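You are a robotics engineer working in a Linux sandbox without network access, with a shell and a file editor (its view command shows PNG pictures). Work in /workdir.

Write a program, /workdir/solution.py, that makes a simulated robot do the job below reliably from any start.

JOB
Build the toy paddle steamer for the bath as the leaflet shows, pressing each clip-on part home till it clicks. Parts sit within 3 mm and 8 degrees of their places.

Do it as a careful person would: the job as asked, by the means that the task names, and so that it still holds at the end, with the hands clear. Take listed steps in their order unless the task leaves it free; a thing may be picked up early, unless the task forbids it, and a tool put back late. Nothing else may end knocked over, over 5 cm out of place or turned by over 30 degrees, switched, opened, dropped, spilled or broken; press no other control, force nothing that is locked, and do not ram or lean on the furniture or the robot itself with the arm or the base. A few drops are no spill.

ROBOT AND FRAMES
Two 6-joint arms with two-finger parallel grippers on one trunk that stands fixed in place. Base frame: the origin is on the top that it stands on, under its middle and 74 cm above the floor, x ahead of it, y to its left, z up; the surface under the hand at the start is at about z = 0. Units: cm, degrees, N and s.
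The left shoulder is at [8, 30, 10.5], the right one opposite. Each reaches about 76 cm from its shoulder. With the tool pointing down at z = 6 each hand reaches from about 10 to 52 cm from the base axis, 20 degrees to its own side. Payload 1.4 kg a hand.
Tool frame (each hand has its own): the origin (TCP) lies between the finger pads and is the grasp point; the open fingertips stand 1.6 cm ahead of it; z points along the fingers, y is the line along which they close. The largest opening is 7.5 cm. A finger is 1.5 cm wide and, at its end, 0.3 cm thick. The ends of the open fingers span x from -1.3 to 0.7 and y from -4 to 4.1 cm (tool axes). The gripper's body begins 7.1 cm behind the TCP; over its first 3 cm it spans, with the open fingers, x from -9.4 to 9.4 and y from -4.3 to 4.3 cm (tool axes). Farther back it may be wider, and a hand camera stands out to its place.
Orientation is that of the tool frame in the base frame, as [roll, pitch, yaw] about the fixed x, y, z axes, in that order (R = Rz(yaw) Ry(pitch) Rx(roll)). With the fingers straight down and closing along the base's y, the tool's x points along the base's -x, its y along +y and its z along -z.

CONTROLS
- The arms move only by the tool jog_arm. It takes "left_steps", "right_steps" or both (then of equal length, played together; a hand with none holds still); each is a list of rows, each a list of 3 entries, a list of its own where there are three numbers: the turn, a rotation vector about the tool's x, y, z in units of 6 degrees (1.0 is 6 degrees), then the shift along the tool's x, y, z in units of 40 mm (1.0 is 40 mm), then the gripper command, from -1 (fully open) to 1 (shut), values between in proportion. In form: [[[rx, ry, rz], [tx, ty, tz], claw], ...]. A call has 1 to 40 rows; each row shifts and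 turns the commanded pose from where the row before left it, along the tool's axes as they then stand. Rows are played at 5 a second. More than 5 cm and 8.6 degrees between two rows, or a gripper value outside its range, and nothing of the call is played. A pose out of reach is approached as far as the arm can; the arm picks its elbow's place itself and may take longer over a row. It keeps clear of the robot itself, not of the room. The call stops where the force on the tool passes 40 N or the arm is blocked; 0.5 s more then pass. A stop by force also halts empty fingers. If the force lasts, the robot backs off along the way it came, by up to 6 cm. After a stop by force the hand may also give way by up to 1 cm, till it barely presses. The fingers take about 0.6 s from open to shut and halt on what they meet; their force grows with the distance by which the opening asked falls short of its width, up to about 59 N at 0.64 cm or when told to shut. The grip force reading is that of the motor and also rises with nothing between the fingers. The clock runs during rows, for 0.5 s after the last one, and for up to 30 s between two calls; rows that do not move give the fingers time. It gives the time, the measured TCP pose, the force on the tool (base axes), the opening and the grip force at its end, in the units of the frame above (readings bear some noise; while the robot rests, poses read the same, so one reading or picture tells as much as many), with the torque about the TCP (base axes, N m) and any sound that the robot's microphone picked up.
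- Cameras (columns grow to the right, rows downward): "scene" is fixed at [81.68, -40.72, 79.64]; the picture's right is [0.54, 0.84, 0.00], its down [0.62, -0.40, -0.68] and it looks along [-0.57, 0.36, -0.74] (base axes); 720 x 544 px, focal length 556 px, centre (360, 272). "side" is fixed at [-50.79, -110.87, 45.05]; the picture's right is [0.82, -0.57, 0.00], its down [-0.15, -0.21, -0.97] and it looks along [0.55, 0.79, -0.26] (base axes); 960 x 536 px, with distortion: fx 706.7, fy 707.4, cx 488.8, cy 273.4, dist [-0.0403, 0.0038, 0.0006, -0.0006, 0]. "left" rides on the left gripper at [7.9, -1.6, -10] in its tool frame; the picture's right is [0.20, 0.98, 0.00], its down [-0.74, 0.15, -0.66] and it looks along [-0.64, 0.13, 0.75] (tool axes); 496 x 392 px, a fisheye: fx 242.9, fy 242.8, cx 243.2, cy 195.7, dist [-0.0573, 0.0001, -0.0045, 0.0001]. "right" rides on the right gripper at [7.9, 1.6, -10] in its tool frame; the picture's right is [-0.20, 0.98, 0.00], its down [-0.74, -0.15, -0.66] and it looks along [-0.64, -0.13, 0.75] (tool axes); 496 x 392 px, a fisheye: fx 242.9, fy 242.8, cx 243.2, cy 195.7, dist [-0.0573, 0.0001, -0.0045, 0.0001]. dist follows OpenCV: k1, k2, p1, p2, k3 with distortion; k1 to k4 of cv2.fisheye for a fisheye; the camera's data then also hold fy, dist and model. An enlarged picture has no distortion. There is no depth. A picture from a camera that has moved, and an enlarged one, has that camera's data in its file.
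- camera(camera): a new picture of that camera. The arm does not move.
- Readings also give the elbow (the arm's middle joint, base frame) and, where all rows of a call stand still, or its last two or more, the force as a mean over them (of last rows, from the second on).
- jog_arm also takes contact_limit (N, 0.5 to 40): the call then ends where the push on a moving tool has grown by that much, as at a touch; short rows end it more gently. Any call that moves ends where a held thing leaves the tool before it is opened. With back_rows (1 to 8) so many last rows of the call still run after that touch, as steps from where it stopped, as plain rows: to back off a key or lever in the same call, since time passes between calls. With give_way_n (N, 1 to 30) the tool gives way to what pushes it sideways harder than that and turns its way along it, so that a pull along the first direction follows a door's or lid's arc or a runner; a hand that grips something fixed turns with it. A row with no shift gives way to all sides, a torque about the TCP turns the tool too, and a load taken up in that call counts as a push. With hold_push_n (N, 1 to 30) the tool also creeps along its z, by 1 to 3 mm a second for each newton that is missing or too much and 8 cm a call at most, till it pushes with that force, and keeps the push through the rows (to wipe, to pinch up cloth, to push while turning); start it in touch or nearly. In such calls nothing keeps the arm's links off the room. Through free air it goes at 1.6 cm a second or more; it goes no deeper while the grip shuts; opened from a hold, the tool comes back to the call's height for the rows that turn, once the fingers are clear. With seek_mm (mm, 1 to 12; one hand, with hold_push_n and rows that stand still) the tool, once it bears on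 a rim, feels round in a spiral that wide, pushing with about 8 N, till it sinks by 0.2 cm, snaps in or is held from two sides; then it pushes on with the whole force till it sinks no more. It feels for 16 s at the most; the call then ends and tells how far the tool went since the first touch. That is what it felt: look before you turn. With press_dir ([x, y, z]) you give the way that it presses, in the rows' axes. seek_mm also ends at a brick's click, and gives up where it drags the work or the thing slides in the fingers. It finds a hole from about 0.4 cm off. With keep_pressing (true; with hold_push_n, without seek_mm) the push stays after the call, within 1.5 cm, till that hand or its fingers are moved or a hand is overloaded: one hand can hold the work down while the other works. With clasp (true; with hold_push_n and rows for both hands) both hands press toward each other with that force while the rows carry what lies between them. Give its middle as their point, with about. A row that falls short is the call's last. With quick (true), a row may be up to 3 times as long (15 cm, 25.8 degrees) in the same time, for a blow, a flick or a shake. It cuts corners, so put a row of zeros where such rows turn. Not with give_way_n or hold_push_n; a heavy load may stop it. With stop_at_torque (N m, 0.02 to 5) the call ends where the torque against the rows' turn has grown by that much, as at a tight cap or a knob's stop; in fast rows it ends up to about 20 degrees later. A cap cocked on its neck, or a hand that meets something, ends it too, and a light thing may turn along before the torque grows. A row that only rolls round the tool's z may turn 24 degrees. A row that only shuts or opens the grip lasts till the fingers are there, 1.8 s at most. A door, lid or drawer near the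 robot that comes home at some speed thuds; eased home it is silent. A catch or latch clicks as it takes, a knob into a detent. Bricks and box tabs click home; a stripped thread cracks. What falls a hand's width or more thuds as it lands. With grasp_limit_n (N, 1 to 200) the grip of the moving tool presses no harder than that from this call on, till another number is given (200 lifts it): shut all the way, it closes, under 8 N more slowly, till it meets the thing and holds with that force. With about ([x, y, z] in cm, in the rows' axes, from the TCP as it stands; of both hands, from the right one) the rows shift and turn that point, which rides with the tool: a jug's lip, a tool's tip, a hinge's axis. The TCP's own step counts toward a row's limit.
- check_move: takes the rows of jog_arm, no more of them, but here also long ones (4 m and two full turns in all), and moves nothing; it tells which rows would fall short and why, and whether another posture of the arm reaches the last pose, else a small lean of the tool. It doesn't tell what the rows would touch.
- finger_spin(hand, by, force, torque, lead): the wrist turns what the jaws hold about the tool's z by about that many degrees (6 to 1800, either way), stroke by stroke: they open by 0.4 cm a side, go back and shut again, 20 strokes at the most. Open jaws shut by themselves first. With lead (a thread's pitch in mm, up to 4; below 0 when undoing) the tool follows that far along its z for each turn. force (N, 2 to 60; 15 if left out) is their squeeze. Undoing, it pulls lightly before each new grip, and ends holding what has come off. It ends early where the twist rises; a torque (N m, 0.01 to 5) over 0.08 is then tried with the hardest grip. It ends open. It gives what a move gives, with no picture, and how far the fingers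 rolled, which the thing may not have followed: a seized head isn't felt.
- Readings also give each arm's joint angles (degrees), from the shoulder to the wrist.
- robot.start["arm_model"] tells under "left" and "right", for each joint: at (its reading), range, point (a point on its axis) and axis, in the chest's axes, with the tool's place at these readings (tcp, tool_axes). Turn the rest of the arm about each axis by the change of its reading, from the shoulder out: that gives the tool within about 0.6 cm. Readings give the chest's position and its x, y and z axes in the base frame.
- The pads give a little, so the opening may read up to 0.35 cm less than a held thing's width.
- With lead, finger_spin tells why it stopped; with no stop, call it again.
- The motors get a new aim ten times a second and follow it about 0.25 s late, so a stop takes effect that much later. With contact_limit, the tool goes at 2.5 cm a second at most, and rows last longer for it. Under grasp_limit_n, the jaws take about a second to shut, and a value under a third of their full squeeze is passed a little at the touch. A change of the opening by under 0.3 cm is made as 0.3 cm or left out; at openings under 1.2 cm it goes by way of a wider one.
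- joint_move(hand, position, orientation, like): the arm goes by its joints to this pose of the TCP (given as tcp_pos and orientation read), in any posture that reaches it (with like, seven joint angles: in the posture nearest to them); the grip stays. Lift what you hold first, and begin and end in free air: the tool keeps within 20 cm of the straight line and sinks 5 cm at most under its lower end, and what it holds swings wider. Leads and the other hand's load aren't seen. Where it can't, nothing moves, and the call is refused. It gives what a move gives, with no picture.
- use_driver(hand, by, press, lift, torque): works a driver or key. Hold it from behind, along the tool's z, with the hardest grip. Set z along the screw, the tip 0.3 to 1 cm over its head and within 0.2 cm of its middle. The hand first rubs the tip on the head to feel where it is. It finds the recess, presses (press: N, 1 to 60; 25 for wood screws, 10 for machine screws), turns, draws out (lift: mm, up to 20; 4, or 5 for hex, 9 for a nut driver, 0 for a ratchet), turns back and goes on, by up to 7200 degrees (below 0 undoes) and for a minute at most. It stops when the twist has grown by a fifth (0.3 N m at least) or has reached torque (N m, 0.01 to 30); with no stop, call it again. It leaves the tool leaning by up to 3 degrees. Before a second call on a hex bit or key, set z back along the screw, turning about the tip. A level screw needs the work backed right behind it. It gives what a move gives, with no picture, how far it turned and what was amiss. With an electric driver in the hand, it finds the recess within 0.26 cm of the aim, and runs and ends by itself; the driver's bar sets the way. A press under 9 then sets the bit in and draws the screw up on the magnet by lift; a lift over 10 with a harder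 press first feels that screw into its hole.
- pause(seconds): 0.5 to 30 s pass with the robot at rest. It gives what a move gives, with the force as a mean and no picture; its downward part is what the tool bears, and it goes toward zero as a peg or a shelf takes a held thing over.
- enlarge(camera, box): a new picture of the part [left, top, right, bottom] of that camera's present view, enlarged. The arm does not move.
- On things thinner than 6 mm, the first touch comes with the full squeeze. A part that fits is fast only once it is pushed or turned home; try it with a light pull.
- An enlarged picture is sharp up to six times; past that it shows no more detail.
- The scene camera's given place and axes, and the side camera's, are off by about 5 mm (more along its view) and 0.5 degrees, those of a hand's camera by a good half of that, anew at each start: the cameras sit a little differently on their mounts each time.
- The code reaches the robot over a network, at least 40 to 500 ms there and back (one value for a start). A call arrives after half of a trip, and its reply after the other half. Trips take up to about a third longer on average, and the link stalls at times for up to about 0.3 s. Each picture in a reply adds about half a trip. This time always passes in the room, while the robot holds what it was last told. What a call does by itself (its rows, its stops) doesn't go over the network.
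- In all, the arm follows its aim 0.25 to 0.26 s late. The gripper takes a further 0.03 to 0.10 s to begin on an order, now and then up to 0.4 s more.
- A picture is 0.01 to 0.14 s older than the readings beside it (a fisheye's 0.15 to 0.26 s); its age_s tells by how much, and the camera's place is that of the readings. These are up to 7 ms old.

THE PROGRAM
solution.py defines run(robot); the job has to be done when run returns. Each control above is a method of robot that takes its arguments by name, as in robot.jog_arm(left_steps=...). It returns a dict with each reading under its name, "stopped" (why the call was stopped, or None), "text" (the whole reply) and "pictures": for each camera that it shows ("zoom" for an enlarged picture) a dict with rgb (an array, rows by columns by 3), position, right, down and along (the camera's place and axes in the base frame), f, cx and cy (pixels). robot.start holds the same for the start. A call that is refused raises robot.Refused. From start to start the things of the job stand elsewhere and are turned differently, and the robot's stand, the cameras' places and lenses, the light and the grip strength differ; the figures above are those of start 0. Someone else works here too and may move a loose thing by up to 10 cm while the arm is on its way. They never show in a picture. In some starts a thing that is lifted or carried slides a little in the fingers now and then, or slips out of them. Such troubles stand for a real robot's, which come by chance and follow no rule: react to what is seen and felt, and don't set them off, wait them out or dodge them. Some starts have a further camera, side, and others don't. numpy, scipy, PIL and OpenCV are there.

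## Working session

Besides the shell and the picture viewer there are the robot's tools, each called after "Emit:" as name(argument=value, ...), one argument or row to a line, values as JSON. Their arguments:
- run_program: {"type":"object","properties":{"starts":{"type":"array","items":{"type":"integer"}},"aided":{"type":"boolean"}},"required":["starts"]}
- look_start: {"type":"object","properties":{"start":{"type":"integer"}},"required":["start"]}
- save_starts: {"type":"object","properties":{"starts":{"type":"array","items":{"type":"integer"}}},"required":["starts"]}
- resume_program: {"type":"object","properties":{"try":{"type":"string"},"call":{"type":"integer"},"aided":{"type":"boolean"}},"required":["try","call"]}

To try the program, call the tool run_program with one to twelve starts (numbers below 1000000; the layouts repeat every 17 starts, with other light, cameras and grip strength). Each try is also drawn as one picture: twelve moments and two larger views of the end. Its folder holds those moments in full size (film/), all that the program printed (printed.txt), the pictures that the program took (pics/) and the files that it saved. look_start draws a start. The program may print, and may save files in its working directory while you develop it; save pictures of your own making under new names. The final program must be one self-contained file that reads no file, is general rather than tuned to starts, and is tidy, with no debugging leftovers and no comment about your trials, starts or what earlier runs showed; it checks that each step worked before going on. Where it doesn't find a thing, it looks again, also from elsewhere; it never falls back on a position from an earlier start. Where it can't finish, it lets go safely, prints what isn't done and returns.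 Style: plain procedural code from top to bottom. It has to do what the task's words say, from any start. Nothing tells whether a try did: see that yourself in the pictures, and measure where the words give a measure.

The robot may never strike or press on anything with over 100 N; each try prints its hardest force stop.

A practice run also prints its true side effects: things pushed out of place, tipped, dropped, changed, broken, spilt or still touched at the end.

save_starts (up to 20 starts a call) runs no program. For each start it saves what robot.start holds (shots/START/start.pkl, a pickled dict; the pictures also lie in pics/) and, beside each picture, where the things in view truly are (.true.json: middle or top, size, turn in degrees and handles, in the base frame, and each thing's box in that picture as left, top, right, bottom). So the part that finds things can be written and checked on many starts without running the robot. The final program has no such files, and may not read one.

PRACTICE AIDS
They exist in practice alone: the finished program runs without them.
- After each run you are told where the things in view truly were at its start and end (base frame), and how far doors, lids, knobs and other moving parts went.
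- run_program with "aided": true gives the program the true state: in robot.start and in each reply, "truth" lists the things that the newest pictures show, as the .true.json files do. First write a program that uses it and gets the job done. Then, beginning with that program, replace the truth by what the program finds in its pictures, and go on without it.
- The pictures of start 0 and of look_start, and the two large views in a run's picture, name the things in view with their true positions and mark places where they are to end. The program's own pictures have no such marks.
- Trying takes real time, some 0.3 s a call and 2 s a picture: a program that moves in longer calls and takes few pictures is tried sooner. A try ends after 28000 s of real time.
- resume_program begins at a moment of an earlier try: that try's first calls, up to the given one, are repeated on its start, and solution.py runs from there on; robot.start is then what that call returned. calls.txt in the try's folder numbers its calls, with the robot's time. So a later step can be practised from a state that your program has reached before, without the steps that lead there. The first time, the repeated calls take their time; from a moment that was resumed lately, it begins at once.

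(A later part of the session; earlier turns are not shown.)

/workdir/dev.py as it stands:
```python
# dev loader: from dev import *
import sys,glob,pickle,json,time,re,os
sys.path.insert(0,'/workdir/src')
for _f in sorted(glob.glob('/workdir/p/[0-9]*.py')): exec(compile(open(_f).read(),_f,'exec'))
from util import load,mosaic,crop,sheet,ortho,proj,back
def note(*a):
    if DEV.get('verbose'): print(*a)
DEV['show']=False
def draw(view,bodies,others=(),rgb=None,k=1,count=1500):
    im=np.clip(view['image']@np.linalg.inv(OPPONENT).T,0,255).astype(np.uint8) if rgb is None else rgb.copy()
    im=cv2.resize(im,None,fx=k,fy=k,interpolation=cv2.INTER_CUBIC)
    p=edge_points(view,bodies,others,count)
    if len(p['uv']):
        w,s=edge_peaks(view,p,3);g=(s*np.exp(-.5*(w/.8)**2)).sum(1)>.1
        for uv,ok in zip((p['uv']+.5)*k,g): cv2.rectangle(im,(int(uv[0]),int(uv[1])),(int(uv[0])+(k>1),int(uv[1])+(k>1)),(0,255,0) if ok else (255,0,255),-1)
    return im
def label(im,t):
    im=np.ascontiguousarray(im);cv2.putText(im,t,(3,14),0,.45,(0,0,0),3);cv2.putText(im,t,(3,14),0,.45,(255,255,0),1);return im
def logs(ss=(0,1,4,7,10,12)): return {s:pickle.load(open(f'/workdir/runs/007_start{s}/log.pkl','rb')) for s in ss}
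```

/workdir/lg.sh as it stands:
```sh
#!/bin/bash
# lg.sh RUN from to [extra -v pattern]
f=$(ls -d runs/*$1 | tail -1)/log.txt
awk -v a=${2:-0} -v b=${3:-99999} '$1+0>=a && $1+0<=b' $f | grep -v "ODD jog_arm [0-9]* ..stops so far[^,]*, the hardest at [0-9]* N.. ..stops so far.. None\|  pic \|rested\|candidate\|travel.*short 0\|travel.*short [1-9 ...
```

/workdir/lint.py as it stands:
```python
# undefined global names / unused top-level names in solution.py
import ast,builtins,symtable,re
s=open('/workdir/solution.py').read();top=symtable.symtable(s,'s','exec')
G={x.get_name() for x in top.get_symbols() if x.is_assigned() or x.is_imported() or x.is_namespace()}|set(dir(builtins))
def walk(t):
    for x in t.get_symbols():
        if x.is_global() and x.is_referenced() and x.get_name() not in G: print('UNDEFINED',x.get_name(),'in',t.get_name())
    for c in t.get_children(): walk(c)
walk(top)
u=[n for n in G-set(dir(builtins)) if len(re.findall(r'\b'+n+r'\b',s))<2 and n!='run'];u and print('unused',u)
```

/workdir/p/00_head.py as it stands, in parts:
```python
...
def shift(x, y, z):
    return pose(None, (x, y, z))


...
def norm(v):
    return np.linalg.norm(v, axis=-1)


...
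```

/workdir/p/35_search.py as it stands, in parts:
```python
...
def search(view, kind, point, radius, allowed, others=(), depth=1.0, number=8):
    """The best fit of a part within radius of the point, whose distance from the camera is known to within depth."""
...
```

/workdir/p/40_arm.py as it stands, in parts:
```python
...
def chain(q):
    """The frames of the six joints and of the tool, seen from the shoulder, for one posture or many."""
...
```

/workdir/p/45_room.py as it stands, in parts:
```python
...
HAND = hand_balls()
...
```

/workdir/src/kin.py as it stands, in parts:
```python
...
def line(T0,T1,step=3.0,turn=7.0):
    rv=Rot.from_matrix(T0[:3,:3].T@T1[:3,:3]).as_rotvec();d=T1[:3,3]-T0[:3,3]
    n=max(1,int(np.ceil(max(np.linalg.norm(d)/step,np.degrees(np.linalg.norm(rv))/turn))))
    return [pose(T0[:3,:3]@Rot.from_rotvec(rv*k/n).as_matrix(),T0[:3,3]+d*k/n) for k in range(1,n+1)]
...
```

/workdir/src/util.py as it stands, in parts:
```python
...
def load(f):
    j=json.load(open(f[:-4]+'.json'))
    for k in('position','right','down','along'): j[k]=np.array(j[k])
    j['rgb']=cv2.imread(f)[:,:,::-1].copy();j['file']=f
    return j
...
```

```bash
cd /workdir && cat p/80_job.py p/85_dev.py p/90_run.py; cat t19.py; cat x/selfc.py
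```

```text
# ---------------------------------------------------------------- the job

def last_step(part):
    return [step for step in LEAFLET if step["kind"] == part["kind"]][-1]


def put_aside(world, part):
    """Moves a loose part to a free spot. Tells whether there was a way to try."""
    move = plan_move(world, part, last_step(part), True)
    if move:
        carry(world, move)
    return bool(move)


def save_from_the_boat(world, step):
    """Moves the later parts aside that the growing boat would make hard to take."""
    for part in loose_parts(world):
        if part["T"] is not None and part["kind"] != step["kind"] and part["moves"] < 3:
            x, y, _ = apply(inv(world["boat"]), middle_of(part["kind"], part["T"]))
            later = take_price(world, part, room(world, part, last_step(part))) if abs(x) < 18 and y > -12 else 0
            if later > 3 and later > take_price(world, part, room(world, part)) + 1.2:
                put_aside(world, part)


def clear_the_way(world, part, step, price):
    """Moves a loose part aside that keeps this one from being put on for less than the price. Tells if there was one."""
    ends = middle_of(part["kind"], part["T"]), seat_of(world, step)[:3, 3]
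    near = [(norm(ends - middle_of(p["kind"], p["T"])).min() - SHAPES[p["kind"]]["radius"], p)
            for p in loose_parts(world) if p is not part and p["moves"] < 3]
    near = [p for distance, p in sorted(near, key=lambda pair: pair[0])[:5] if distance < 13]
    for gone in [[p] for p in near] + [near]:
        rest = dict(world, parts=[p for p in world["parts"] if not any(p is other for other in gone)])
        freed = plan_move(rest, part, step)
        if freed and freed["price"] < price and any(put_aside(world, other) for other in gone):
            return True
    return False


def on_the_seat(world, step):
    """The loose parts that lie where the step's part has to go."""
    points = apply(seat_of(world, step), skin(step["kind"])[:600])
    return [part for part in loose_parts(world)
            if norm(apply(part["T"], skin(part["kind"])[:300])[:, None] - points).min() < 0.3]


def find_again(world, part):
    """Looks for a part whose place isn't known: round its last place first, then everywhere."""
    kind, last = part["kind"], part["last"]
    note("FIND", kind, last)  #DEV
    part["last"] = None
    for choice in range(3 if last is not None else 0):
        if part["T"] is None:
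            point = np.r_[last[:2], min(last[2], room(world)["layers"][cells(CORNER, CELLS, last)][0] + 1)]
            arm = view_from_above(world, point, 6, choice)
            for place in [point] + sightings(world, arm, kind, point):
                score, _, T = identify(world, arm, [kind], place, 1.5, True)
                if score > SURE:
                    part["T"] = T
                    return
                if score > FAINT:
                    world["leads"].append((score, kind, middle_of(kind, T)))
            follow_leads(world)
    for lookouts in (LOOKOUTS, MORE_LOOKOUTS):
        for arm in world["arms"].values():
            if part["T"] is None:
                survey(world, arm, lookouts, True)
                follow_leads(world)


def inspect(world, part, choice):
    """Renews the poses of a part and its neighbours from a clear view."""
    point = middle_of(part["kind"], part["T"])
    arm = view_from_above(world, point, SHAPES[part["kind"]]["radius"], choice)
    look_round(world, arm, point, part)
    look_at(world, arm, part, 0.8)


def candidates(world, step):
    """The loose parts that may serve for a step. Lost parts are looked for first."""
    for part in missing(world):
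        if part["T"] is None and (part["last"] is not None or part["kind"] == step["kind"] and part["searches"] < 2):
            part["searches"] += part["last"] is None
            find_again(world, part)
    for part in loose_parts(world):
        if part["kind"] == step["kind"] == "ballast":
            right_side_up(world, part)
    blocking = on_the_seat(world, step)
    for part in blocking:
        if part["kind"] != step["kind"] and part["T"] is not None:
            put_aside(world, part)
    return ([part for part in blocking if part["kind"] == step["kind"] and part["T"] is not None]
            or [part for part in loose_parts(world) if part["kind"] == step["kind"]])


def do_step(world, step):
    """Gets a part of the step's kind onto its seat, and home if it clips on. Gives that part, or nothing."""
    looks, seatings = 0, 0
    for _ in range(14):
        parts = candidates(world, step)
        move = min(filter(None, (plan_move(world, part, step) for part in parts)), key=lambda m: m["price"], default=None)
        price = move["price"] if move else np.inf
        if price > 11 and any(clear_the_way(world, part, step, min(price - 3, 30)) for part in parts):
            continue
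        if move:
            part = move["part"]
            carry(world, move)
            if part["seated"] and step["kind"] in CLIPS and not part["fast"]:
                press_home(world, part)
                seatings += 1
                part["seated"] &= part["fast"] or seatings > 1
            if part["seated"]:
                return part
        elif looks == 4:
            return None
        else:
            note("NO PLAN", step["kind"])  #DEV
            if parts:
                inspect(world, parts[looks % len(parts)], looks)
            looks += 1
    return None
import pickle
np.set_printoptions(precision=2, suppress=True, linewidth=200)
DEV = dict(n=0, world=None, t0=time.time(), show=True)


def note(*a):
    w = DEV["world"]
    t = max(arm["reply"]["time_s"] for arm in w["arms"].values()) if w else 0
    with open("log.txt", "a") as f:
        print("%6.1f #%d c%.0f" % (t, DEV.get("call", 0), time.process_time()), *["%.2f" % x if isinstance(x, float) else x for x in a], file=f)


def rss():


def show(tag, view, bodies, others=()):
    if not DEV["show"]:
        return
    im = np.clip(view["image"] @ np.linalg.inv(OPPONENT).T, 0, 255).astype(np.uint8)
    if len(bodies):
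        p = edge_points(view, bodies, others, 400)
        if len(p["uv"]):
            w, s = edge_peaks(view, p, 3)
            for uv, ok in zip(p["uv"] + .5, (s * np.exp(-.5 * (w / .8) ** 2)).sum(1) > .1):
                cv2.rectangle(im, (int(uv[0]), int(uv[1])), (int(uv[0]) + 1, int(uv[1]) + 1), (0, 255, 0) if ok else (255, 0, 255), -1)
    DEV["n"] += 1
    os.makedirs("d", exist_ok=True)
    cv2.imwrite("d/%03d_%s.jpg" % (DEV["n"], tag), im[:, :, ::-1], [cv2.IMWRITE_JPEG_QUALITY, 85])
    note("   pic", DEV["n"], tag)


def keep(tag, view, others=(), **data):
    names = {id(s): k for k, s in SHAPES.items()}; names.update({id(FINGERS[1]): 1, id(FINGERS[-1]): -1, id(PALM): "palm"})
    os.makedirs("k", exist_ok=True); DEV["k"] = DEV.get("k", 0) + 1
    pickle.dump(dict(data, png=cv2.imencode(".png", DEV["rgb"])[1], view={k: v for k, v in view.items() if k != "image"}, call=DEV.get("call"),
                     others=[(names[id(s)], T) for s, T in others]), open("k/%03d_%s.pkl" % (DEV["k"], tag), "wb"))


def save(world, name="world.pkl"):
    robot = world["robot"]; world["call"] = DEV.get("call", 0); note("saved", name, "call", world["call"])
    for a in list(world["arms"].values()) + [world]: a["robot"] = None
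    pickle.dump(world, open(name, "wb"))
    for a in list(world["arms"].values()) + [world]: a["robot"] = robot


def restore(robot, path):
    world = DEV["world"] = pickle.load(open(path, "rb"))
    world["robot"] = robot; robot.n = world.get("call", 0); world.setdefault("snap", 0); world.setdefault("pop", 0); world["ground"] = fixed_heights(world)
    for a in world["arms"].values(): a["robot"] = robot; a["world"] = world; a.setdefault("adrift", False)
    for p in world["parts"]: p.setdefault("moves", 0); p.setdefault("last", None); p.setdefault("searches", 0); p.setdefault("fast", p["seated"] and p["kind"] in CLIPS); p["failed"] = 0
    return world


class Spy:
    """Logs what is unusual in the replies and keeps the truth."""
    KNOWN = ("tcp_pos", "orientation", "wrist_", "finger_gap", "gripper_force", "joint", "elbow", "chest", "time_s", "of its own", "mean force", "stops so far")

    def __init__(self, robot):
        self.robot, self.start, self.Refused, self.n = robot, robot.start, robot.Refused, 0

    def __getattr__(self, name):
        def call(**k):
            r = getattr(self.robot, name)(**k)
            self.n += 1; DEV["call"] = self.n
            if self.n > DEV.get("limit", 1e9) or os.path.exists("/workdir/STOP") or os.path.exists("STOP"): raise RuntimeError("dev limit")
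            if "truth" in r: DEV["truth"] = r["truth"]
            odd = [l[:230] for l in r["text"].splitlines() if l.strip() and not l.startswith(("truth", "picture", "left_", "right_", "chest", "time_s", "stops so far")) and not any(x in l for x in ("of its own", "mean force")) and name != "check_move"]
            if odd: note("ODD", name, self.n, odd)
            return r
        return call
def run(robot):
    world = {}
    DEV["world"] = world; world["arms"] = {"left": dict(reply=robot.start)}  #DEV
    if RESUME: world = restore(robot, RESUME[0])  #DEV
    if not RESUME and not set_up(robot, world):
        return
    for k, step in enumerate(LEAFLET):
        if RESUME and not RESUME[1] <= k < RESUME[2]: continue  #DEV
        save(world, "w%02d.pkl" % k)  #DEV
        note("STEP", k, step["kind"], "rss", rss())  #DEV
        if step["kind"] in ("motor", "cabin", "guard"):
            save_from_the_boat(world, step)
        DEV["limit"] = DEV["call"] + 420 if "call" in DEV else 1e9  #DEV
        part = do_step(world, step)
        DEV["limit"] = 1e9  #DEV
        note("RESULT", step["kind"], bool(part), "fast", part and part["fast"], world["snap"], world["pop"])  #DEV
        if not part:
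            print("not done", step["kind"])
            break
        if step["kind"] in CLIPS and not part["fast"]:
            print("no click", step["kind"])
    save(world, "w19.pkl")  #DEV
    for arm in world["arms"].values():
        travel(world, arm, own_side(arm, PARK))
# offline run of the planner: t19.py [layouts] [-k kinds]
from cmp import *
import dev
a=sys.argv[1:];kinds=None
if '-k' in a: kinds=a[a.index('-k')+1].split(',');a=a[:a.index('-k')]
def fixed(s):
    w=W(s);tr=truth(s);P=[];B=[]
    for p in w['parts']: p['failed']=0;p['moves']=0
    bad={(2,'ballast'):(36.2,13.4,2.1),(7,'roof'):(49.8,-42.3,1.3),(13,'roof'):(38.2,-55.7,1.7),(15,'roof'):(52,-36.3,1.7)}
    for p in w['parts'][1:]:
        if (s,p['kind']) in bad: p['T']=shift(*(np.array(bad[s,p['kind']])-SHAPES[p['kind']]['middle']))
        c=middle_of(p['kind'],p['T']);ts=[t for t in tr if NAMES.get(t['name'])==p['kind']]
        t=min(ts,key=lambda t:norm(c-t['centre'])) if ts else None
        if t and norm(c-t['centre'])<5: P.append(p);B.append(t['centre'])
    hx=37.45 if s==0 else 42.45;hy=w['boat'][1,3];hy=np.round((hy+7.5)/5)*5-7.53
    M=w['boat']@inv(pose(rz(-90),(hx,hy,.9)))
    for p,b in zip(P,B): p['T']=shift(*(apply(M,b)-middle_of(p['kind'],p['T'])))@p['T']
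    return w
def lean(T): return np.degrees(np.arccos(min(-T[2,2],1)))
txt=['']
def carry(w,m):
    p=m['part'];p['moves']+=1
    txt[0]+='%s%s%.0f(%d>%d)'%('' if p['kind']==txt[1] else '['+p['kind']+']',m['arm']['hand'][0],m['price'],lean(m['start']@m['grasp']),lean(m['end']@m['grasp']))
    p['T']=m['end'];p['seated']=m['last']
dev.carry=carry

dev.inspect=lambda *a: txt.__setitem__(0,txt[0]+'?')
dev.right_side_up=lambda *a: None
if __name__=='__main__':
 for s in [int(x) for x in a] or range(17):
    w=fixed(s);out=[];t0=time.process_time();w['ground']=fixed_heights(w)
    for p in w['parts']: p.update(fast=True,searches=0,last=None)
    for step in LEAFLET:
        txt[:]=['',step['kind']];part=None
        if not kinds and step['kind'] in ('motor','cabin','guard'): save_from_the_boat(w,step)
        if not kinds or step['kind'] in kinds:
            part=do_step(w,step)
            if not part: txt[0]+='NONE'
        part=part or [p for p in w['parts'] if p['kind']==step['kind'] and not p['seated']][0]
        if 'NONE' in txt[0]: txt[0]+=str(np.round(middle_of(part['kind'],part['T']),0))
        part['T'],part['seated']=seat_of(w,step),True
        if txt[0].count('(')>1 or 'NONE' in txt[0] or '?' in txt[0] or kinds and txt[0]: out.append(step['kind'][:4]+':'+txt[0])
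def run(robot):
    world = dict(robot=robot, parts=[], boat=None, leads=[], snap=0, pop=0)
    world["arms"] = {hand: make_arm(world, robot, hand) for hand in SIDE}
    DEV["world"] = world
    left, right = world["arms"].values()
    jog(left, [np.array([0, 0, 5, 70, 0, 0]), own_side(left, PARK)])
    jog(right, [np.array([0, 0, 5, 70, 0, 0]), np.array([0, -10, 5, 75, 0, 0])])
    rng, out = np.random.default_rng(1), []
    while len(out) < 1100:
        mode = len(out) % 3
        c = [(6, -30), (0, 0), (6, 30)][mode]
        a, r = np.radians(rng.uniform(*[(-90, 90), (-90, 60), (-100, -10)][mode])), rng.uniform(5, 20)
        p = np.array([c[0] + r * np.cos(a), c[1] + r * np.sin(a), rng.uniform(1, 6)])
        R = rot(np.r_[rng.normal(0, 0.5, 2), 0]) @ rz(rng.uniform(0, 360)) @ rx(180)
        q = posture(right, pose(R, p))
        if leeway(q) < 1 or R[2, 2] > -0.55: continue
        hi = raised(right, q, 12)
        if mode == 0: hi = (hi + np.r_[q[0], -10, 5, 75, 0, 0]) / 2
        path = np.vstack([right["aim"], between(right["aim"], hi, 8, 20), between(hi, q, 1.0, 5)])
        if len(path) > 41: continue
        T = chain(path)[:, 6]
        rows = [[(np.degrees(rotvec(D[:3, :3])) / 6).tolist(), (D[:3, 3] / 4).tolist(), 0] for D in [inv(a) @ b for a, b in zip(T, T[1:])]]
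        try: text = robot.check_move(right_steps=rows)["text"]
        except robot.Refused as e: text = "REFUSED " + str(e)
        out.append((mode, path, text))
        if len(out) % 50 == 0: pickle.dump(dict(out=out, left=left["q"]), open("self.pkl", "wb"))
```

```bash
cd /workdir && cat > t34.py <<'E'
from dev import *
import pickle,re,collections
d=pickle.load(open('runs/028_start0/self.pkl','rb'))
c=collections.Counter()
for m,path,t in d['out']:
    c[(m,re.sub(r'[-\d.]+','#',t)[:200])]+=1
for k,v in c.most_common(25): print(v,k)
for m,path,t in d['out'][:12]: print(m,len(path),t[:400])
E
python t34.py
```

```text
184 (1, 'every row is in reach')
150 (2, 'every row is in reach')
130 (0, 'every row is in reach')
45 (2, 'right hand would fall short: row #, #, #, #, #, #, #, #, #, #, #, #, #, # (row #: the arm would meet the other arm; short by # cm and # degrees; no clear posture reaches the last pose from here)')
26 (2, 'right hand would fall short: row #, #, #, #, #, #, #, #, #, #, #, #, #, #, # (row #: the arm would meet the other arm; short by # cm and # degrees; no clear posture reaches the last pose from here)')
22 (0, "right hand would fall short: row #, #, #, #, # (row #: the arm would meet the robot's body; short by # cm and # degrees; no clear posture reaches the last pose from here)")
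21 (1, "right hand would fall short: row #, #, #, #, #, #, #, #, #, #, #, #, #, # (row #: the arm would meet the robot's body; short by # cm and # degrees; no clear posture reaches the last pose from here)")
20 (0, "right hand would fall short: row #, #, #, #, #, #, #, # (row #: the arm would meet the robot's body; short by # cm and # degrees; no clear posture reaches the last pose from here)")
19 (2, 'right hand would fall short: row #, #, #, #, #, #, #, #, #, #, #, #, #, # (row #: the arm would meet the other arm; short by # cm and # degrees; no clear posture reaches the last pose from here; it do')
18 (0, "right hand would fall short: row #, #, #, #, #, #, # (row #: the arm would meet the robot's body; short by # cm and # degrees; no clear posture reaches the last pose from here)")
13 (1, "right hand would fall short: row # (row #: the arm would meet the robot's body; short by # cm and # degrees; no clear posture reaches the last pose from here; it does with the tool turned by [#, #, #]")
13 (2, "right hand would fall short: row # (row #: the arm would meet the robot's body; short by # cm and # degrees; no clear posture reaches the last pose from here; it does with the tool turned by [#, #, #]")
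13 (0, "right hand would fall short: row #, #, #, #, #, #, #, #, #, #, # (row #: the arm would meet the robot's body; short by # cm and # degrees; no clear posture reaches the last pose from here)")
12 (0, "right hand would fall short: row #, #, #, #, #, #, #, #, #, #, #, # (row #: the arm would meet the robot's body; short by # cm and # degrees; no clear posture reaches the last pose from here)")
12 (0, "right hand would fall short: row #, # (row #: the arm would meet the robot's body; short by # cm and # degrees; no clear posture reaches the last pose from here; it does with the tool turned by [#, #,")
11 (1, "right hand would fall short: row #, #, #, #, #, #, #, #, #, #, #, #, #, #, # (row #: the arm would meet the robot's body; short by # cm and # degrees; no clear posture reaches the last pose from here)")
11 (1, "right hand would fall short: row #, #, #, #, #, #, #, # (row #: the arm would meet the robot's body; short by # cm and # degrees; no clear posture reaches the last pose from here)")
11 (0, "right hand would fall short: row #, #, #, #, #, #, #, #, # (row #: the arm would meet the robot's body; short by # cm and # degrees; no clear posture reaches the last pose from here)")
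11 (0, "right hand would fall short: row #, #, #, #, #, # (row #: the arm would meet the robot's body; short by # cm and # degrees; no clear posture reaches the last pose from here; it does with the tool turn")
10 (0, "right hand would fall short: row #, #, # (row #: the arm would meet the robot's body; short by # cm and # degrees; no clear posture reaches the last pose from here; it does with the tool turned by [#,")
10 (2, "right hand would fall short: row #, # (row #: the arm would meet the robot's body; short by # cm and # degrees; no clear posture reaches the last pose from here; it does with the tool turned by [#, #,")
10 (0, "right hand would fall short: row # (row #: the arm would meet the robot's body; short by # cm and # degrees; no clear posture reaches the last pose from here; it does with the tool turned by [#, #, #]")
10 (0, "right hand would fall short: row #, #, #, #, #, # (row #: the arm would meet the robot's body; short by # cm and # degrees; no clear posture reaches the last pose from here)")
9 (1, "right hand would fall short: row #, #, #, #, #, #, #, #, #, #, #, #, #, # (row #: the arm would meet the robot's body; short by # cm and # degrees; no clear posture reaches the last pose from here; it")
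9 (2, "right hand would fall short: row #, #, # (row #: the arm would meet the robot's body; short by # cm and # degrees; no clear posture reaches the last pose from here; it does with the tool turned by [#,")
0 19 every row is in reach
1 21 every row is in reach
2 22 every row is in reach
0 25 every row is in reach
1 21 right hand would fall short: row 12, 13, 14, 15, 16, 17, 18, 19, 20 (row 12: the arm would meet the robot's body; short by 0.7 cm and 0.0 degrees; no clear posture reaches the last pose from here; it does with the tool turned by [2.0, 15.0, 1.0] degrees about the base axes)
2 23 every row is in reach
0 19 right hand would fall short: row 15, 16, 17, 18 (row 15: the arm would meet the robot's body; short by 0.7 cm and 2.0 degrees; no clear posture reaches the last pose from here)
1 22 every row is in reach
2 26 right hand would fall short: row 11, 12, 13, 14, 15, 16, 17, 18, 19, 20, 21, 22, 23, 24, 25 (row 11: the arm would meet the other arm; short by 1.8 cm and 4.0 degrees; another posture of the arm reaches the last pose)
0 23 every row is in reach
1 19 right hand would fall short: row 11, 12, 13, 14, 15, 16, 17, 18 (row 11: the arm would meet the robot's body; short by 0.3 cm and 0.0 degrees; no clear posture reaches the last pose from here; it does with the tool turned by [-4.0, 14.0, -4.0] degrees about the base axes)
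2 25 right hand would fall short: row 11, 12, 13, 14, 15, 16, 17, 18, 19, 20, 21, 22, 23, 24 (row 11: the arm would meet the other arm; short by 5.0 cm and 1.0 degrees; no clear posture reaches the last pose from here)
```

```bash
cd /workdir && cat > t34.py <<'E'
from dev import *
import pickle,re,collections
d=pickle.load(open('runs/028_start0/self.pkl','rb'))
ok=[];bad=[]
for m,path,t in d['out']:
    r=re.search(r'\(row (\d+): ([^;]*); short by ([\d.]+) cm and ([\d.]+)',t)
    if not r: ok+= [(m,q) for q in path[-12:]]; continue
    k=int(r[1]); ok+=[(m,q) for q in path[max(k-6,1):k]]
    if 'meet' in r[2]: bad.append((m,path[k],'other' in r[2],float(r[3]),float(r[4]),path[k-1]))
print(len(ok),len(bad),collections.Counter((b[0],b[2]) for b in bad))
pickle.dump((ok,bad),open('/tmp/sc.pkl','wb'))
import matplotlib
E
python t34.py; cat > t35.py <<'E'
from dev import *
import pickle
ok,bad=pickle.load(open('/tmp/sc.pkl','rb'))
S=shift(6,-30,10.5)
def balls(q):
    T=(S@chain(q))[:,6]
    local=HAND[:,:3]+np.outer(HAND[:,4]*3.75,[0,1,0])
    return local@np.swapaxes(T[:,:3,:3],1,2)+T[:,None,:3,3]
for m,c in ((0,(6,-30)),(1,(0,0)),(2,(6,30))):
    qo=np.array([o[1] for o in ok if o[0]==m]);B=[b for b in bad if b[0]==m and b[3]<1.6 and b[2]==(m==2)];qb=np.array([b[1] for b in B])
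    im=np.full((700,1400,3),255,np.uint8)
    P=balls(qo);r=norm(P[...,:2]-c)-HAND[:,3]
    for rr,z in zip(r.ravel(),P[...,2].ravel()):
        if rr<20: cv2.circle(im,(int(rr*30+30),int(690-z*20)),1,(0,200,0),-1)
    P2=balls(qb);r2=norm(P2[...,:2]-c)-HAND[:,3];k=r2.argmin(1)
    for i,j in enumerate(k): cv2.circle(im,(int(r2[i,j]*30+30),int(690-P2[i,j,2]*20)),3,(0,0,255) if j<100 else (255,0,0),-1)
    for p in P.reshape(-1,3)[::3]:
        if p[2]<8: cv2.circle(im,(int(1050+(p[0]-c[0])*15),int(350-(p[1]-c[1])*15)),1,(0,200,0),-1)
    for i,j in enumerate(k): p=P2[i,j];cv2.circle(im,(int(1050+(p[0]-c[0])*15),int(350-(p[1]-c[1])*15)),3,(0,0,255),-1)
    for x in range(0,21,5): cv2.line(im,(x*30+30,0),(x*30+30,700),(150,150,150))
    for z in range(0,35,5): cv2.line(im,(0,690-z*20),(650,690-z*20),(150,150,150))
    for x in range(-20,21,5): cv2.line(im,(1050+x*15,50),(1050+x*15,650),(150,150,150));cv2.line(im,(750,350+x*15),(1350,350+x*15),(150,150,150))
    cv2.imwrite('v/sc%d.png'%m,im);print(m,len(qo),len(qb),len(HAND))
cv2.imwrite('v/s.jpg',cv2.resize(np.vstack([cv2.imread('v/sc%d.png'%m) for m in range(3)]),None,fx=.75,fy=.75,interpolation=cv2.INTER_AREA))
E
python t35.py
```

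```text
9368 636 Counter({(0, False): 237, (1, False): 181, (2, True): 125, (2, False): 91, (1, True): 2})
0 2977 235 106
1 3295 153 106
2 3096 48 106Traceback (most recent call last):
  File "/workdir/t34.py", line 12, in <module>
    import matplotlib
ModuleNotFoundError: No module named 'matplotlib'
```

View /workdir/v/s.jpg

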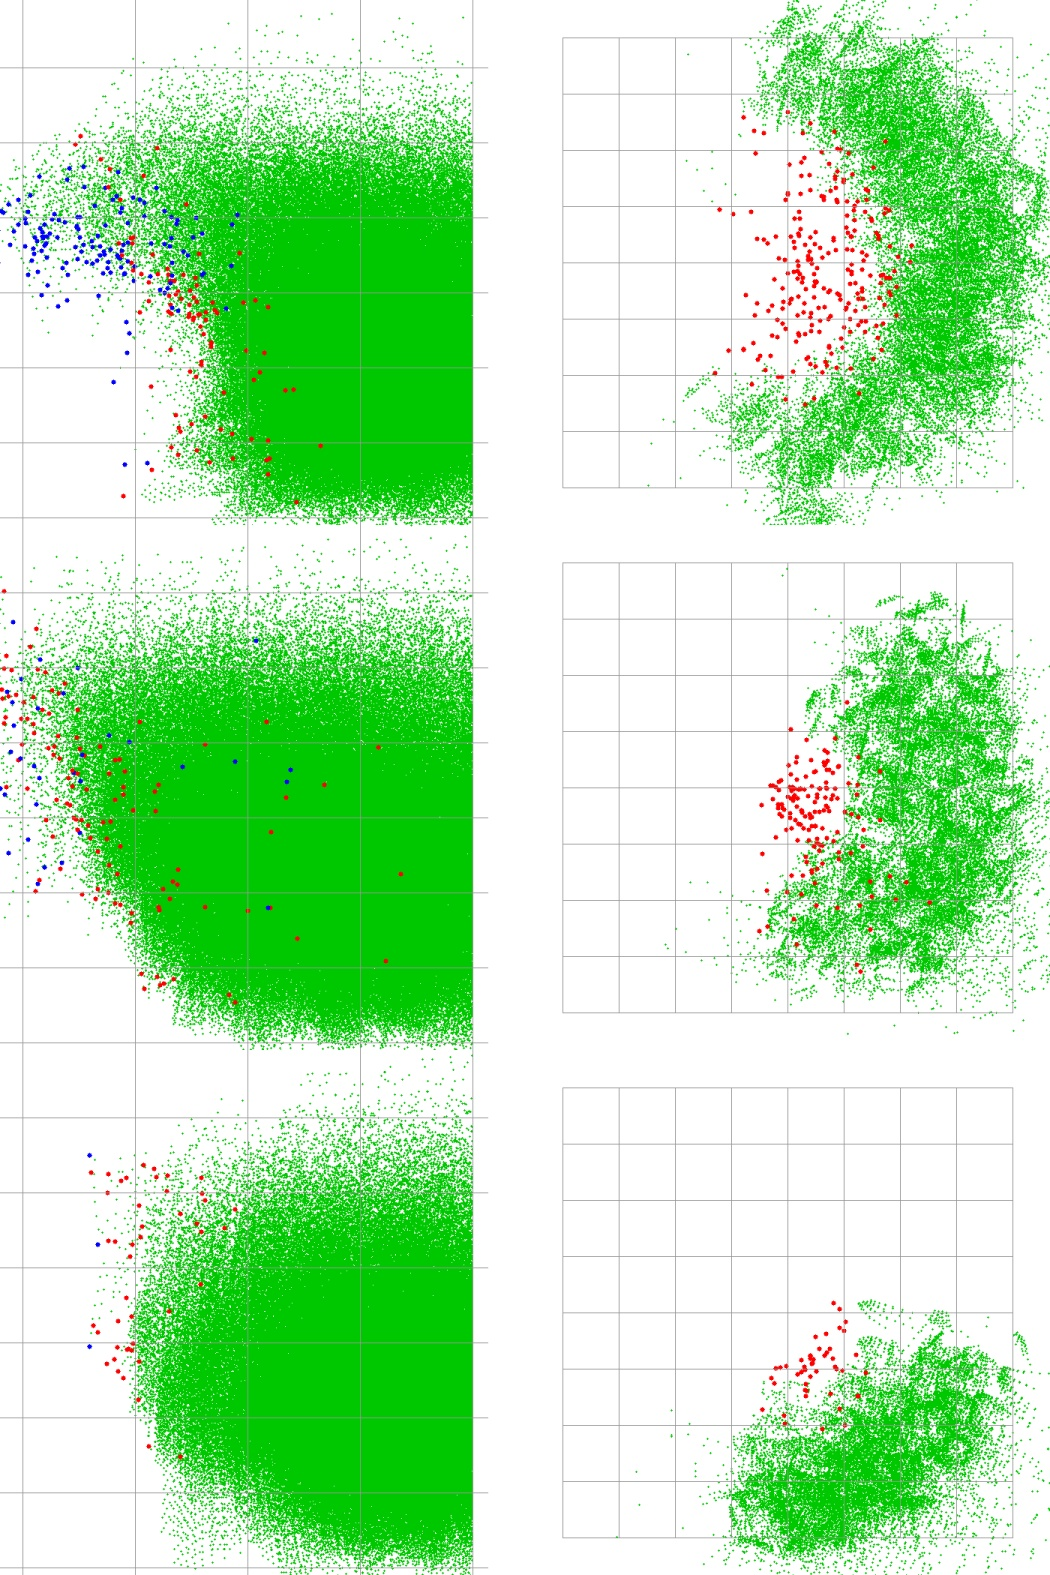

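```bash
cd /workdir && cat > t35.py <<'E'
from dev import *
import pickle
from scipy.optimize import minimize
ok,bad=pickle.load(open('/tmp/sc.pkl','rb'))
S=shift(6,-30,10.5)
def segdist(P,a,b):
    s=np.clip((P-a)@(b-a)/((b-a)@(b-a)),0,1);return norm(P-a-s[...,None]*(b-a))
def pts(F,x):
    T=F[:,6];L=np.array([x[0],0,x[1]])+np.linspace(0,1,7)[:,None]*np.array([x[2]-x[0],0,x[3]-x[1]])
    return L@np.swapaxes(T[:,:3,:3],1,2)+T[:,None,:3,3]
for m,c in ((0,(6,-30)),(1,(0,0)),(2,(6,30))):
    qo=np.array([o[1] for o in ok if o[0]==m]);B=[b for b in bad if b[0]==m and b[3]<1.6 and b[2]==(m==2)];qb=np.array([b[1] for b in B])
    Fo,Fb=S@chain(qo),S@chain(qb)
    near=norm(Fo[:,6,:2,3]-c)<22;Fo=Fo[near]
    def gaps(F,x): return segdist(pts(F,x),np.array([x[4],x[5],x[6]]),np.array([x[7],x[8],x[9]])).min(1)-x[10]
    def loss(x): return np.log1p(np.log1p(np.exp(-gaps(Fo,x)*3))).sum()*.3+np.log1p(np.log1p(np.exp(gaps(Fb,x)*3))).sum()
    best=min((minimize(loss,[*h,*c,0,*c,z,11],method='Powell',options=dict(maxfev=2500)) for h in ((0,0,-4.4,-16.6),(-4.4,-5,-4.4,-16.6)) for z in (10,20)),key=lambda r:r.fun)
    x=best.x;print(m,best.fun,x,'ok wrong',(gaps(Fo,x)<0).sum(),len(Fo),'bad wrong',(gaps(Fb,x)>0).sum(),len(Fb),np.percentile(gaps(Fb,x),[5,50,80,90,95,100]),np.percentile(gaps(Fo,x),[0,1,5]))
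E
time python t35.py
```

```text
0 216.84642197521708 [ -1.48  -5.91  -3.76  -7.94   5.22 -32.14   5.27   4.75 -29.07   7.93  14.53] ok wrong 202 2945 bad wrong 73 235 [-2.36 -0.5   0.67  1.85  2.53  5.15] [-3.1  -1.51 -0.33]
1 233.93906892335107 [ -2.29  -5.62  -3.72 -11.8    6.32   0.    -5.06  -6.07  -1.04  18.42  10.45] ok wrong 143 3072 bad wrong 86 153 [-1.76  0.39  2.74  5.54  8.16 12.09] [-3.12 -1.2   0.05]
2 37.92926102277831 [ -1.05  -6.49  -4.21 -14.83   7.93  44.37  -3.51   5.97  26.29  32.94  12.72] ok wrong 38 2534 bad wrong 11 48 [-1.94 -0.53  0.03  0.76  2.1   3.04] [-2.23 -0.45  1.19]
real	0m34.965s
user	0m34.777s
sys	0m0.065s
```

```bash
cd /workdir && grep -h "meet" runs/025_start*/log.txt | cut -c1-420 | head -5; grep -h "ODD" runs/02[45]_start*/log.txt | sed 's/.*ODD//' | sed 's/[-0-9.]\+/#/g' | cut -c1-260 | sort | uniq -c | sort -rn | head -20; cat rep.py build.py
```

```text
1621.2 #1054 c122 ODD jog_arm 1054 ["right hand out of reach, approached as far as the arm can: row 13 (row 13: the arm would meet the robot's body; short by 1.5 cm and 3.0 degrees)"] ['right hand out of reach, approached as far as the arm can'] None
1624.7 #1057 c122 ODD jog_arm 1057 ["right hand out of reach, approached as far as the arm can: row 1 (row 1: the arm would meet the robot's body; short by 1.0 cm and 1.0 degrees)"] ['right hand out of reach, approached as far as the arm can'] None
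2445.4 #1462 c178 ODD jog_arm 1462 ["left hand out of reach, approached as far as the arm can: row 17 (row 17: the arm would meet the robot's body; short by 1.4 cm and 4.0 degrees)", 'stops so far: 2, the hardest at 40 N'] ['left hand out of reach, approached as far as the arm can', 'stops so far'] None
2460.8 #1471 c180 ODD jog_arm 1471 ["left hand out of reach, approached as far as the arm can: row 7 (row 7: the arm would meet the robot's body; short by 2.8 cm and 4.0 degrees)", 'stops so far: 2, the hardest at 40 N'] ['left hand out of reach, approached as far as the arm can', 'stops so far'] None
2464.0 #1475 c181 ODD jog_arm 1475 ["left hand out of reach, approached as far as the arm can: row 1 (row 1: the arm would meet the robot's body; short by 3.7 cm and 5.0 degrees)", 'stops so far: 2, the hardest at 40 N'] ['left hand out of reach, approached as far as the arm can', 'stops so far'] None
   3469  jog_arm # ['stops so far: #, the hardest at # N'] ['stops so far'] None
    180  jog_arm # ['stops so far: #, the hardest at # N'] ['right hand out of reach, approached as far as the arm can', 'stops so far'] None
     56  jog_arm # ["right hand out of reach, approached as far as the arm can: row # (row #: the arm would meet the robot's body; short by # cm and # degrees)", 'stops so far: #, the hardest at # N'] ['right hand out of reach, approached as far as the arm can', 'stop
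     43  jog_arm # ['stops so far: #, the hardest at # N'] ['left hand out of reach, approached as far as the arm can', 'stops so far'] None
     36  jog_arm # ['the right tool went since the first touch: [#, #, #]'] ['the right tool went since the first touch'] None
     36  jog_arm # ['the right tool went since the first touch: [#, #, #]', 'stops so far: #, the hardest at # N'] ['the right tool went since the first touch', 'stops so far'] None
     25  jog_arm # ['left_mean force: [#, #, #]', 'right_mean force: [#, #, #]'] ['left_mean force', 'right_mean force'] None
     22  jog_arm # ['heard: snap'] ['heard'] None
     20  jog_arm # ['stops so far: #, the hardest at # N', 'stopped in row # (right hand): the force on the tool passed its limit at # N (the readings are from after the stop); the commanded pose is now the measured one'] ['stops so far', 'stopped in row # (right hand
     14  jog_arm # [] ['right hand out of reach, approached as far as the arm can'] None
     12  jog_arm # ["left hand out of reach, approached as far as the arm can: row # (row #: the arm would meet the robot's body; short by # cm and # degrees)", 'stops so far: #, the hardest at # N'] ['left hand out of reach, approached as far as the arm can', 'stops 
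     11  jog_arm # ['the left tool went since the first touch: [#, #, #]', 'stops so far: #, the hardest at # N'] ['the left tool went since the first touch', 'stops so far'] None
     10  jog_arm # ['right hand out of reach, approached as far as the arm can: row # (row #: the arm would meet the other arm; short by # cm and # degrees)', 'stops so far: #, the hardest at # N'] ['right hand out of reach, approached as far as the arm can', 'stops s
      9  jog_arm # ['heard: snap', 'stops so far: #, the hardest at # N'] ['heard', 'stops so far'] None
      8  jog_arm # ['heard: thud', 'stops so far: #, the hardest at # N'] ['heard', 'stops so far'] None
      7  jog_arm # ['stops so far: #, the hardest at # N', 'stopped in row # (left hand): the force on the tool passed its limit at # N (the readings are from after the stop); the commanded pose is now the measured one'] ['stops so far', 'stopped in row # (left hand)'
      7  jog_arm # ['left hand out of reach, approached as far as the arm can: row # (row #: the arm would meet the other arm; short by # cm and # degrees)', 'stops so far: #, the hardest at # N'] ['left hand out of reach, approached as far as the arm can', 'stops so 
      6  jog_arm # ['the left tool went since the first touch: [#, #, #]'] ['the left tool went since the first touch'] None
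      5  jog_arm # ["right hand out of reach, approached as far as the arm can: row # (row #: the arm can't take that pose from this posture; short by # cm and # degrees)", 'stops so far: #, the hardest at # N'] ['right hand out of reach, approached as far as the arm 
      4  jog_arm # ['the right tool went since the first touch: [#, #, #]', 'stops so far: #, the hardest at # N', 'stopped in row # (right hand): it sank and bears again, or is held from two sides; the commanded pose is now the measured one'] ['the right tool went si
import re
def setfn(text,file='/workdir/p/20_shapes.py'):
    s=open(file).read()
    for t in re.split(r'\n\n\n(?=def )',text.strip('\n')):
        fn=re.match(r'def (\w+)\(',t).group(1);m=re.search(r'^def '+fn+r'\(',s,re.M)
        if m is None: s=s.rstrip('\n')+'\n\n\n'+t+'\n\n\n';continue
        a=m.start();b=s.find('\n\n\n',a);b=len(s.rstrip('\n')) if b<0 else b
        s=s[:a]+t+s[b:]
    open(file,'w').write(s.rstrip('\n')+'\n\n\n')
def sub(file,a,b,n=1):
    file='/workdir/'+file;s=open(file).read();assert s.count(a)>=1,('missing',a);assert n==0 or s.count(a)==n,(s.count(a),a);open(file,'w').write(s.replace(a,b))
import sys,glob,re
# build.py dev [main file] | final
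dev=sys.argv[1]=='dev';out=''
files=[f for f in sorted(glob.glob('/workdir/p/[0-8]*.py')) if dev or 'dev' not in f]+[sys.argv[2] if len(sys.argv)>2 else '/workdir/p/90_run.py']
for f in files:
    s=open(f).read().rstrip('\n')+'\n\n\n'
    if not dev: s=''.join(l for l in s.splitlines(True) if '#DEV' not in l)
    out+=s
import os
if dev: out+='RESUME = %r\n'%(eval(os.environ.get('RES','None')),)
if dev: out+='''_run = run


def run(robot):
    import traceback
    try:
        _run(Spy(robot))
    except Exception:
        note(traceback.format_exc());print("CRASH", traceback.format_exc().splitlines()[-1])
'''
out=out.rstrip('\n')+'\n';compile(out,'solution.py','exec');open('/workdir/solution.py','w').write(out);print(len(out.splitlines()),'lines')
exec(open('/workdir/lint.py').read())
```

```bash
cd /workdir && grep -rh "of its own" runs/*/log.txt runs/*/printed.txt runs/*/calls.txt 2>/dev/null | cut -c1-400 | head -5; grep -h "out of reach" runs/025_start*/log.txt | grep -v "row" | cut -c1-200 | head -5; for s in 1 4 7 9 10; do grep -c "out of reach" runs/025_start$s/log.txt; done; ls runs/025_start1; sed -n 1,5p runs/025_start1/calls.txt; grep -n "out of reach" p_bak025/*.py
```

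```text
   7.2 #4 c0 ODD enlarge 4 ['1.27 times; it has an f, cx and cy of its own'] ['1.27 times; it has an f, cx and cy of its own'] None
   7.2 #5 c0 ODD enlarge 5 [] ['0.48 times; it has an f, cx and cy of its own'] None
   7.2 #6 c0 ODD enlarge 6 [] ['1.29 times; it has an f, cx and cy of its own'] None
  10.2 #8 c1 ODD enlarge 8 [] ['1.36 times; it has an f, cx and cy of its own'] None
  13.3 #10 c2 ODD enlarge 10 [] ['1.26 times; it has an f, cx and cy of its own'] None
1599.1 #1042 c121 ODD jog_arm 1042 [] ['right hand out of reach, approached as far as the arm can'] None
1606.0 #1047 c122 ODD jog_arm 1047 [] ['right hand out of reach, approached as far as the arm can'] None
1609.1 #1049 c122 ODD jog_arm 1049 [] ['right hand out of reach, approached as far as the arm can'] None
1616.6 #1052 c122 ODD jog_arm 1052 [] ['right hand out of reach, approached as far as the arm can'] None
1627.6 #1059 c123 ODD jog_arm 1059 [] ['right hand out of reach, approached as far as the arm can'] None
128
137
6
53
10
calls.txt
d
film
film.png
k
log.txt
pics
printed.txt
solution.py
w00.pkl
w01.pkl
w02.pkl
w03.pkl
w04.pkl
w05.pkl
w06.pkl
w07.pkl
w08.pkl
w09.pkl
w10.pkl
w11.pkl
w12.pkl
w13.pkl
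w14.pkl
w15.pkl
w16.pkl
w17.pkl
w18.pkl
w19.pkl
1 3.5 s jog_arm
2 4.8 s jog_arm
3 7.0 s jog_arm
4 7.6 s enlarge
5 8.1 s enlarge
```

```bash
cd /workdir && sed -n '/^class Spy/,$p' p_bak025/85_dev.py; sed -n '/^def jog/,/^def /p' p_bak025/40_arm.py; W=230 ./lg.sh 025_start1 1590 1630 'pic' | head -50
```

```text
class Spy:
    """Logs what is unusual in the replies and keeps the truth."""
    KNOWN = ("tcp_pos", "orientation", "wrist_", "finger_gap", "gripper_force", "joint", "elbow", "chest", "time_s", "of its own", "mean force", "stops so far")

    def __init__(self, robot):
        self.robot, self.start, self.Refused, self.n = robot, robot.start, robot.Refused, 0

    def __getattr__(self, name):
        def call(**k):
            r = getattr(self.robot, name)(**k)
            self.n += 1; DEV["call"] = self.n
            if "truth" in r: DEV["truth"] = r["truth"]
            odd = [l[:230] for l in r["text"].splitlines() if l.strip() and not l.startswith(("truth", "picture", "left_", "right_", "chest", "time_s", "stops so far")) and not any(x in l for x in ("of its own", "mean force")) and name != "check_move"]
            if odd: note("ODD", name, self.n, odd)
            return r
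        return call
def jog(arm, postures, opening=None, cm=4.0, degrees=8.0, rest=1, **options):
    """Leads the arm's command through the postures, then holds it for rest rows. Tells whether it got there."""
    arm["opening"] = arm["opening"] if opening is None else float(np.clip(opening, 0, WIDEST))
    path = [arm["aim"]]
    for q in postures:
        path.extend(between(path[-1], np.clip(q, LOWEST - 1, HIGHEST + 1), cm, degrees))
    path += [path[-1]] * rest
    T, claw = chain(np.array(path))[:, 6], 1 - 2 * arm["opening"] / WIDEST
    steps = [inv(a) @ b for a, b in zip(T, T[1:])]
    rows = [[(np.degrees(rotvec(D[:3, :3])) / 6).tolist(), (D[:3, 3] / 4).tolist(), claw] for D in steps]
    for k in range(0, len(rows), 40):
        read(arm, arm["robot"].jog_arm(**{arm["hand"] + "_steps": rows[k:k + 40]}, **options))
        arm["world"]["clicks"] += "click" in arm["reply"]["text"]
        if arm["reply"]["stopped"]:
            arm["aim"] = arm["q"]
            return False
    arm["aim"] = path[-1]
    return True


1590.4 #1032 press 14 [-0.15 -0.14 -0.19] [0.3 0.9 15.6]
1591.6 #1033 press 20 [-0.21 -0.15 -0.29] [-2.6 -0.3 21.3]
1592.7 #1034 press 26 [-0.43 -0.27 -0.51] [0. 0.7 26.5]
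1593.9 #1035 press 31 [-0.69 -0.27 -0.79] [-0.2 1.4 28.2]
1595.0 #1036 press 35 [-1.04 -0.27 -1.03] [-1.4 0.1 26. ]
1595.0 #1037 settled guard 0.27 n 513 [-0.44 -0.06 -0.69] [-0.03 0.07 0.03]
1595.0 #1037 pressed [-0.9 -0.05 -1.06]
1599.1 #1040 locate right reach 0.17 support 0.42 n 264 [0.25 -0.25 -0.16] [0.04 -0.02 0.08] chi 13.6
1599.1 #1041 refit guard support 0.84 n 504 [-0.06 -10.56 0.08] [-0.18 0.04 -0.31]
1599.1 #1041 IS ON? guard 0.84 free 0.84 colour 0.92 [-0.09 -10.34 0.09] [0.08 0.03 -0.27]
1599.1 #1041 PRESS RESULT guard False
1599.1 #1041 saved w11.pkl call 1041
1599.1 #1041 STEP 11 wheelhouse
1599.1 #1041 plan wheelhouse take 0.93 (best 0.93) put 1.22 total 2.15 (seat best 1.22) h 1 g 2 165 0 end 0 1 [41.43 -11.05 8.24] 1.00
1599.1 #1042 ODD jog_arm 1042 [] ['right hand out of reach, approached as far as the arm can'] None
1602.3 #1043 locate right reach 0.37 support 0.69 n 482 [0.25 -0.45 0.05] [0.08 -0. -0.27] chi 21.1
1602.3 #1044 refit wheelhouse support 0.00 n 0 [0. 0. 0.] [0. 0. 0.]
1602.3 #1044 off [-3.66 40.95 15.81] gap 0.80 spare 2.2 False
1606.0 #1046 refit wheelhouse support 0.00 n 0 [0. 0. 0.] [0. 0. 0.]
1606.0 #1046 off [-3.47 40.43 13.79] gap 0.80 spare 2.2 False
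1606.0 #1047 ODD jog_arm 1047 [] ['right hand out of reach, approached as far as the arm can'] None
1609.1 #1048 refit wheelhouse support 0.78 n 171 [-1.23 0.61 -2.7 ] [-0.29 0.02 0.08]
1609.1 #1048 off [4.36 33.63 13.04] gap 0.78 spare 2.2 True
1609.1 #1049 ODD jog_arm 1049 [] ['right hand out of reach, approached as far as the arm can'] None
1610.9 #1050 refit wheelhouse support 0.82 n 234 [-0.15 0.26 0.1 ] [0.02 -0.05 -0.05]
1610.9 #1050 off [5.02 32.67 13.02] gap 0.71 spare 2.2 True
1616.6 #1052 ODD jog_arm 1052 [] ['right hand out of reach, approached as far as the arm can'] None
1619.8 #1052 down 8.26 [6.75 25.26 11.34] [-1.9 -0.9 -2.2]
1619.8 #1052 BLOCKED on the way down
1621.2 #1053 plan wheelhouse take 0.90 (best 0.88) put 1.22 total 2.12 (seat best 1.22) h 1 g 3 165 0 end 0 1 [41.43 -11.05 8.24] 1.00
1621.2 #1054 ODD jog_arm 1054 ["right hand out of reach, approached as far as the arm can: row 13 (row 13: the arm would meet the robot's body; short by 1.5 cm and 3.0 degrees)"] ['right hand out of reach, approached as far as the
1624.7 #1055 locate right reach 0.38 support 0.71 n 270 [0.1 -0.07 0.12] [-0.06 0.07 -0.15] chi 8.3
1624.7 #1056 refit wheelhouse support 0.00 n 0 [0. 0. 0.] [0. 0. 0.]
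1624.7 #1056 off [-23.39 33.42 3.17] gap 0.71 spare 2.2 False
1624.7 #1057 ODD jog_arm 1057 ["right hand out of reach, approached as far as the arm can: row 1 (row 1: the arm would meet the robot's body; short by 1.0 cm and 1.0 degrees)"] ['right hand out of reach, approached as far as the a
1627.6 #1058 refit wheelhouse support 0.00 n 0 [0. 0. 0.] [0. 0. 0.]
1627.6 #1058 off [-23.25 33.3 3.19] gap 0.71 spare 2.2 False
1627.6 #1059 ODD jog_arm 1059 [] ['right hand out of reach, approached as far as the arm can'] None
```

```bash
cd /workdir && cat > /tmp/a.py <<'E'
import pickle,re,collections
d=pickle.load(open('runs/028_start0/self.pkl','rb'))
c=collections.Counter()
for m,path,t in d['out']:
    r=re.search(r'\(row \d+: (.*)',t)
    if r: c[re.sub(r'[-\d.]+','#',r[1])]+=1
for k,v in c.most_common(25): print(v,k)
E
python /tmp/a.py; grep -rh "out of reach" runs/0*/log.txt runs/0*/printed.txt | sed 's/.*as far as the arm can//; s/[-0-9.]\+/#/g' | cut -c1-150| sort | uniq -c | sort -rn | head; W=200 ./lg.sh 025_start1 1595 1600 'pic' ; sed -n 1038,1048p runs/025_start1/calls.txt
```

```text
292 the arm would meet the robot's body; short by # cm and # degrees; no clear posture reaches the last pose from here)
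208 the arm would meet the robot's body; short by # cm and # degrees; no clear posture reaches the last pose from here; it does with the tool turned by [#, #, #] degrees about the base axes)
86 the arm would meet the other arm; short by # cm and # degrees; no clear posture reaches the last pose from here)
32 the arm would meet the other arm; short by # cm and # degrees; no clear posture reaches the last pose from here; it does with the tool turned by [#, #, #] degrees about the base axes)
9 the arm would meet the other arm; short by # cm and # degrees; another posture of the arm reaches the last pose)
9 the arm would meet the robot's body; short by # cm and # degrees; another posture of the arm reaches the last pose)
    313 ', 'stops so far'] None
     17 '] None
      3 : row # (row #: joint # at its end (# is at the shoulder); short by # cm and # degrees)', "right joints allow a turn about the tool's z of: [#, #]"]
      3 ', "right joints allow a turn about the tool's z of", 'chest position', 'chest axes', 'pictures']
      2 ', 'stops so far', 'stopped in row # (right hand)'] stopped in row # (right hand): the force on the tool passed its limit at # N (the readings are fro
      1 ', 'the right forearm leant on something, up to # N', 'stops so far'] None
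      1 ', 'stops so far', 'stopped in row # (right hand)'] stopped in row # (right hand): the arm was blocked (hand on the robot's body); the commanded pose 
      1 ', 'stops so far', 'stopped in row # (left hand)'] stopped in row # (left hand): the arm was blocked (arm near the robot's body); the commanded pose i
1595.0 #1036 press 35 [-1.04 -0.27 -1.03] [-1.4 0.1 26. ]
1595.0 #1037 settled guard 0.27 n 513 [-0.44 -0.06 -0.69] [-0.03 0.07 0.03]
1595.0 #1037 pressed [-0.9 -0.05 -1.06]
1599.1 #1040 locate right reach 0.17 support 0.42 n 264 [0.25 -0.25 -0.16] [0.04 -0.02 0.08] chi 13.6
1599.1 #1041 refit guard support 0.84 n 504 [-0.06 -10.56 0.08] [-0.18 0.04 -0.31]
1599.1 #1041 IS ON? guard 0.84 free 0.84 colour 0.92 [-0.09 -10.34 0.09] [0.08 0.03 -0.27]
1599.1 #1041 PRESS RESULT guard False
1599.1 #1041 saved w11.pkl call 1041
1599.1 #1041 STEP 11 wheelhouse
1599.1 #1041 plan wheelhouse take 0.93 (best 0.93) put 1.22 total 2.15 (seat best 1.22) h 1 g 2 165 0 end 0 1 [41.43 -11.05 8.24] 1.00
1599.1 #1042 ODD jog_arm 1042 [] ['right hand out of reach, approached as far as the arm can'] None
1038 1597.9 s jog_arm
1039 1599.1 s jog_arm
1040 1599.6 s enlarge
1041 1600.3 s enlarge
1042 1602.3 s jog_arm
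1043 1602.8 s enlarge
1044 1603.4 s enlarge
1045 1606.0 s jog_arm
1046 1606.5 s enlarge
1047 1609.1 s jog_arm
1048 1609.6 s enlarge
```

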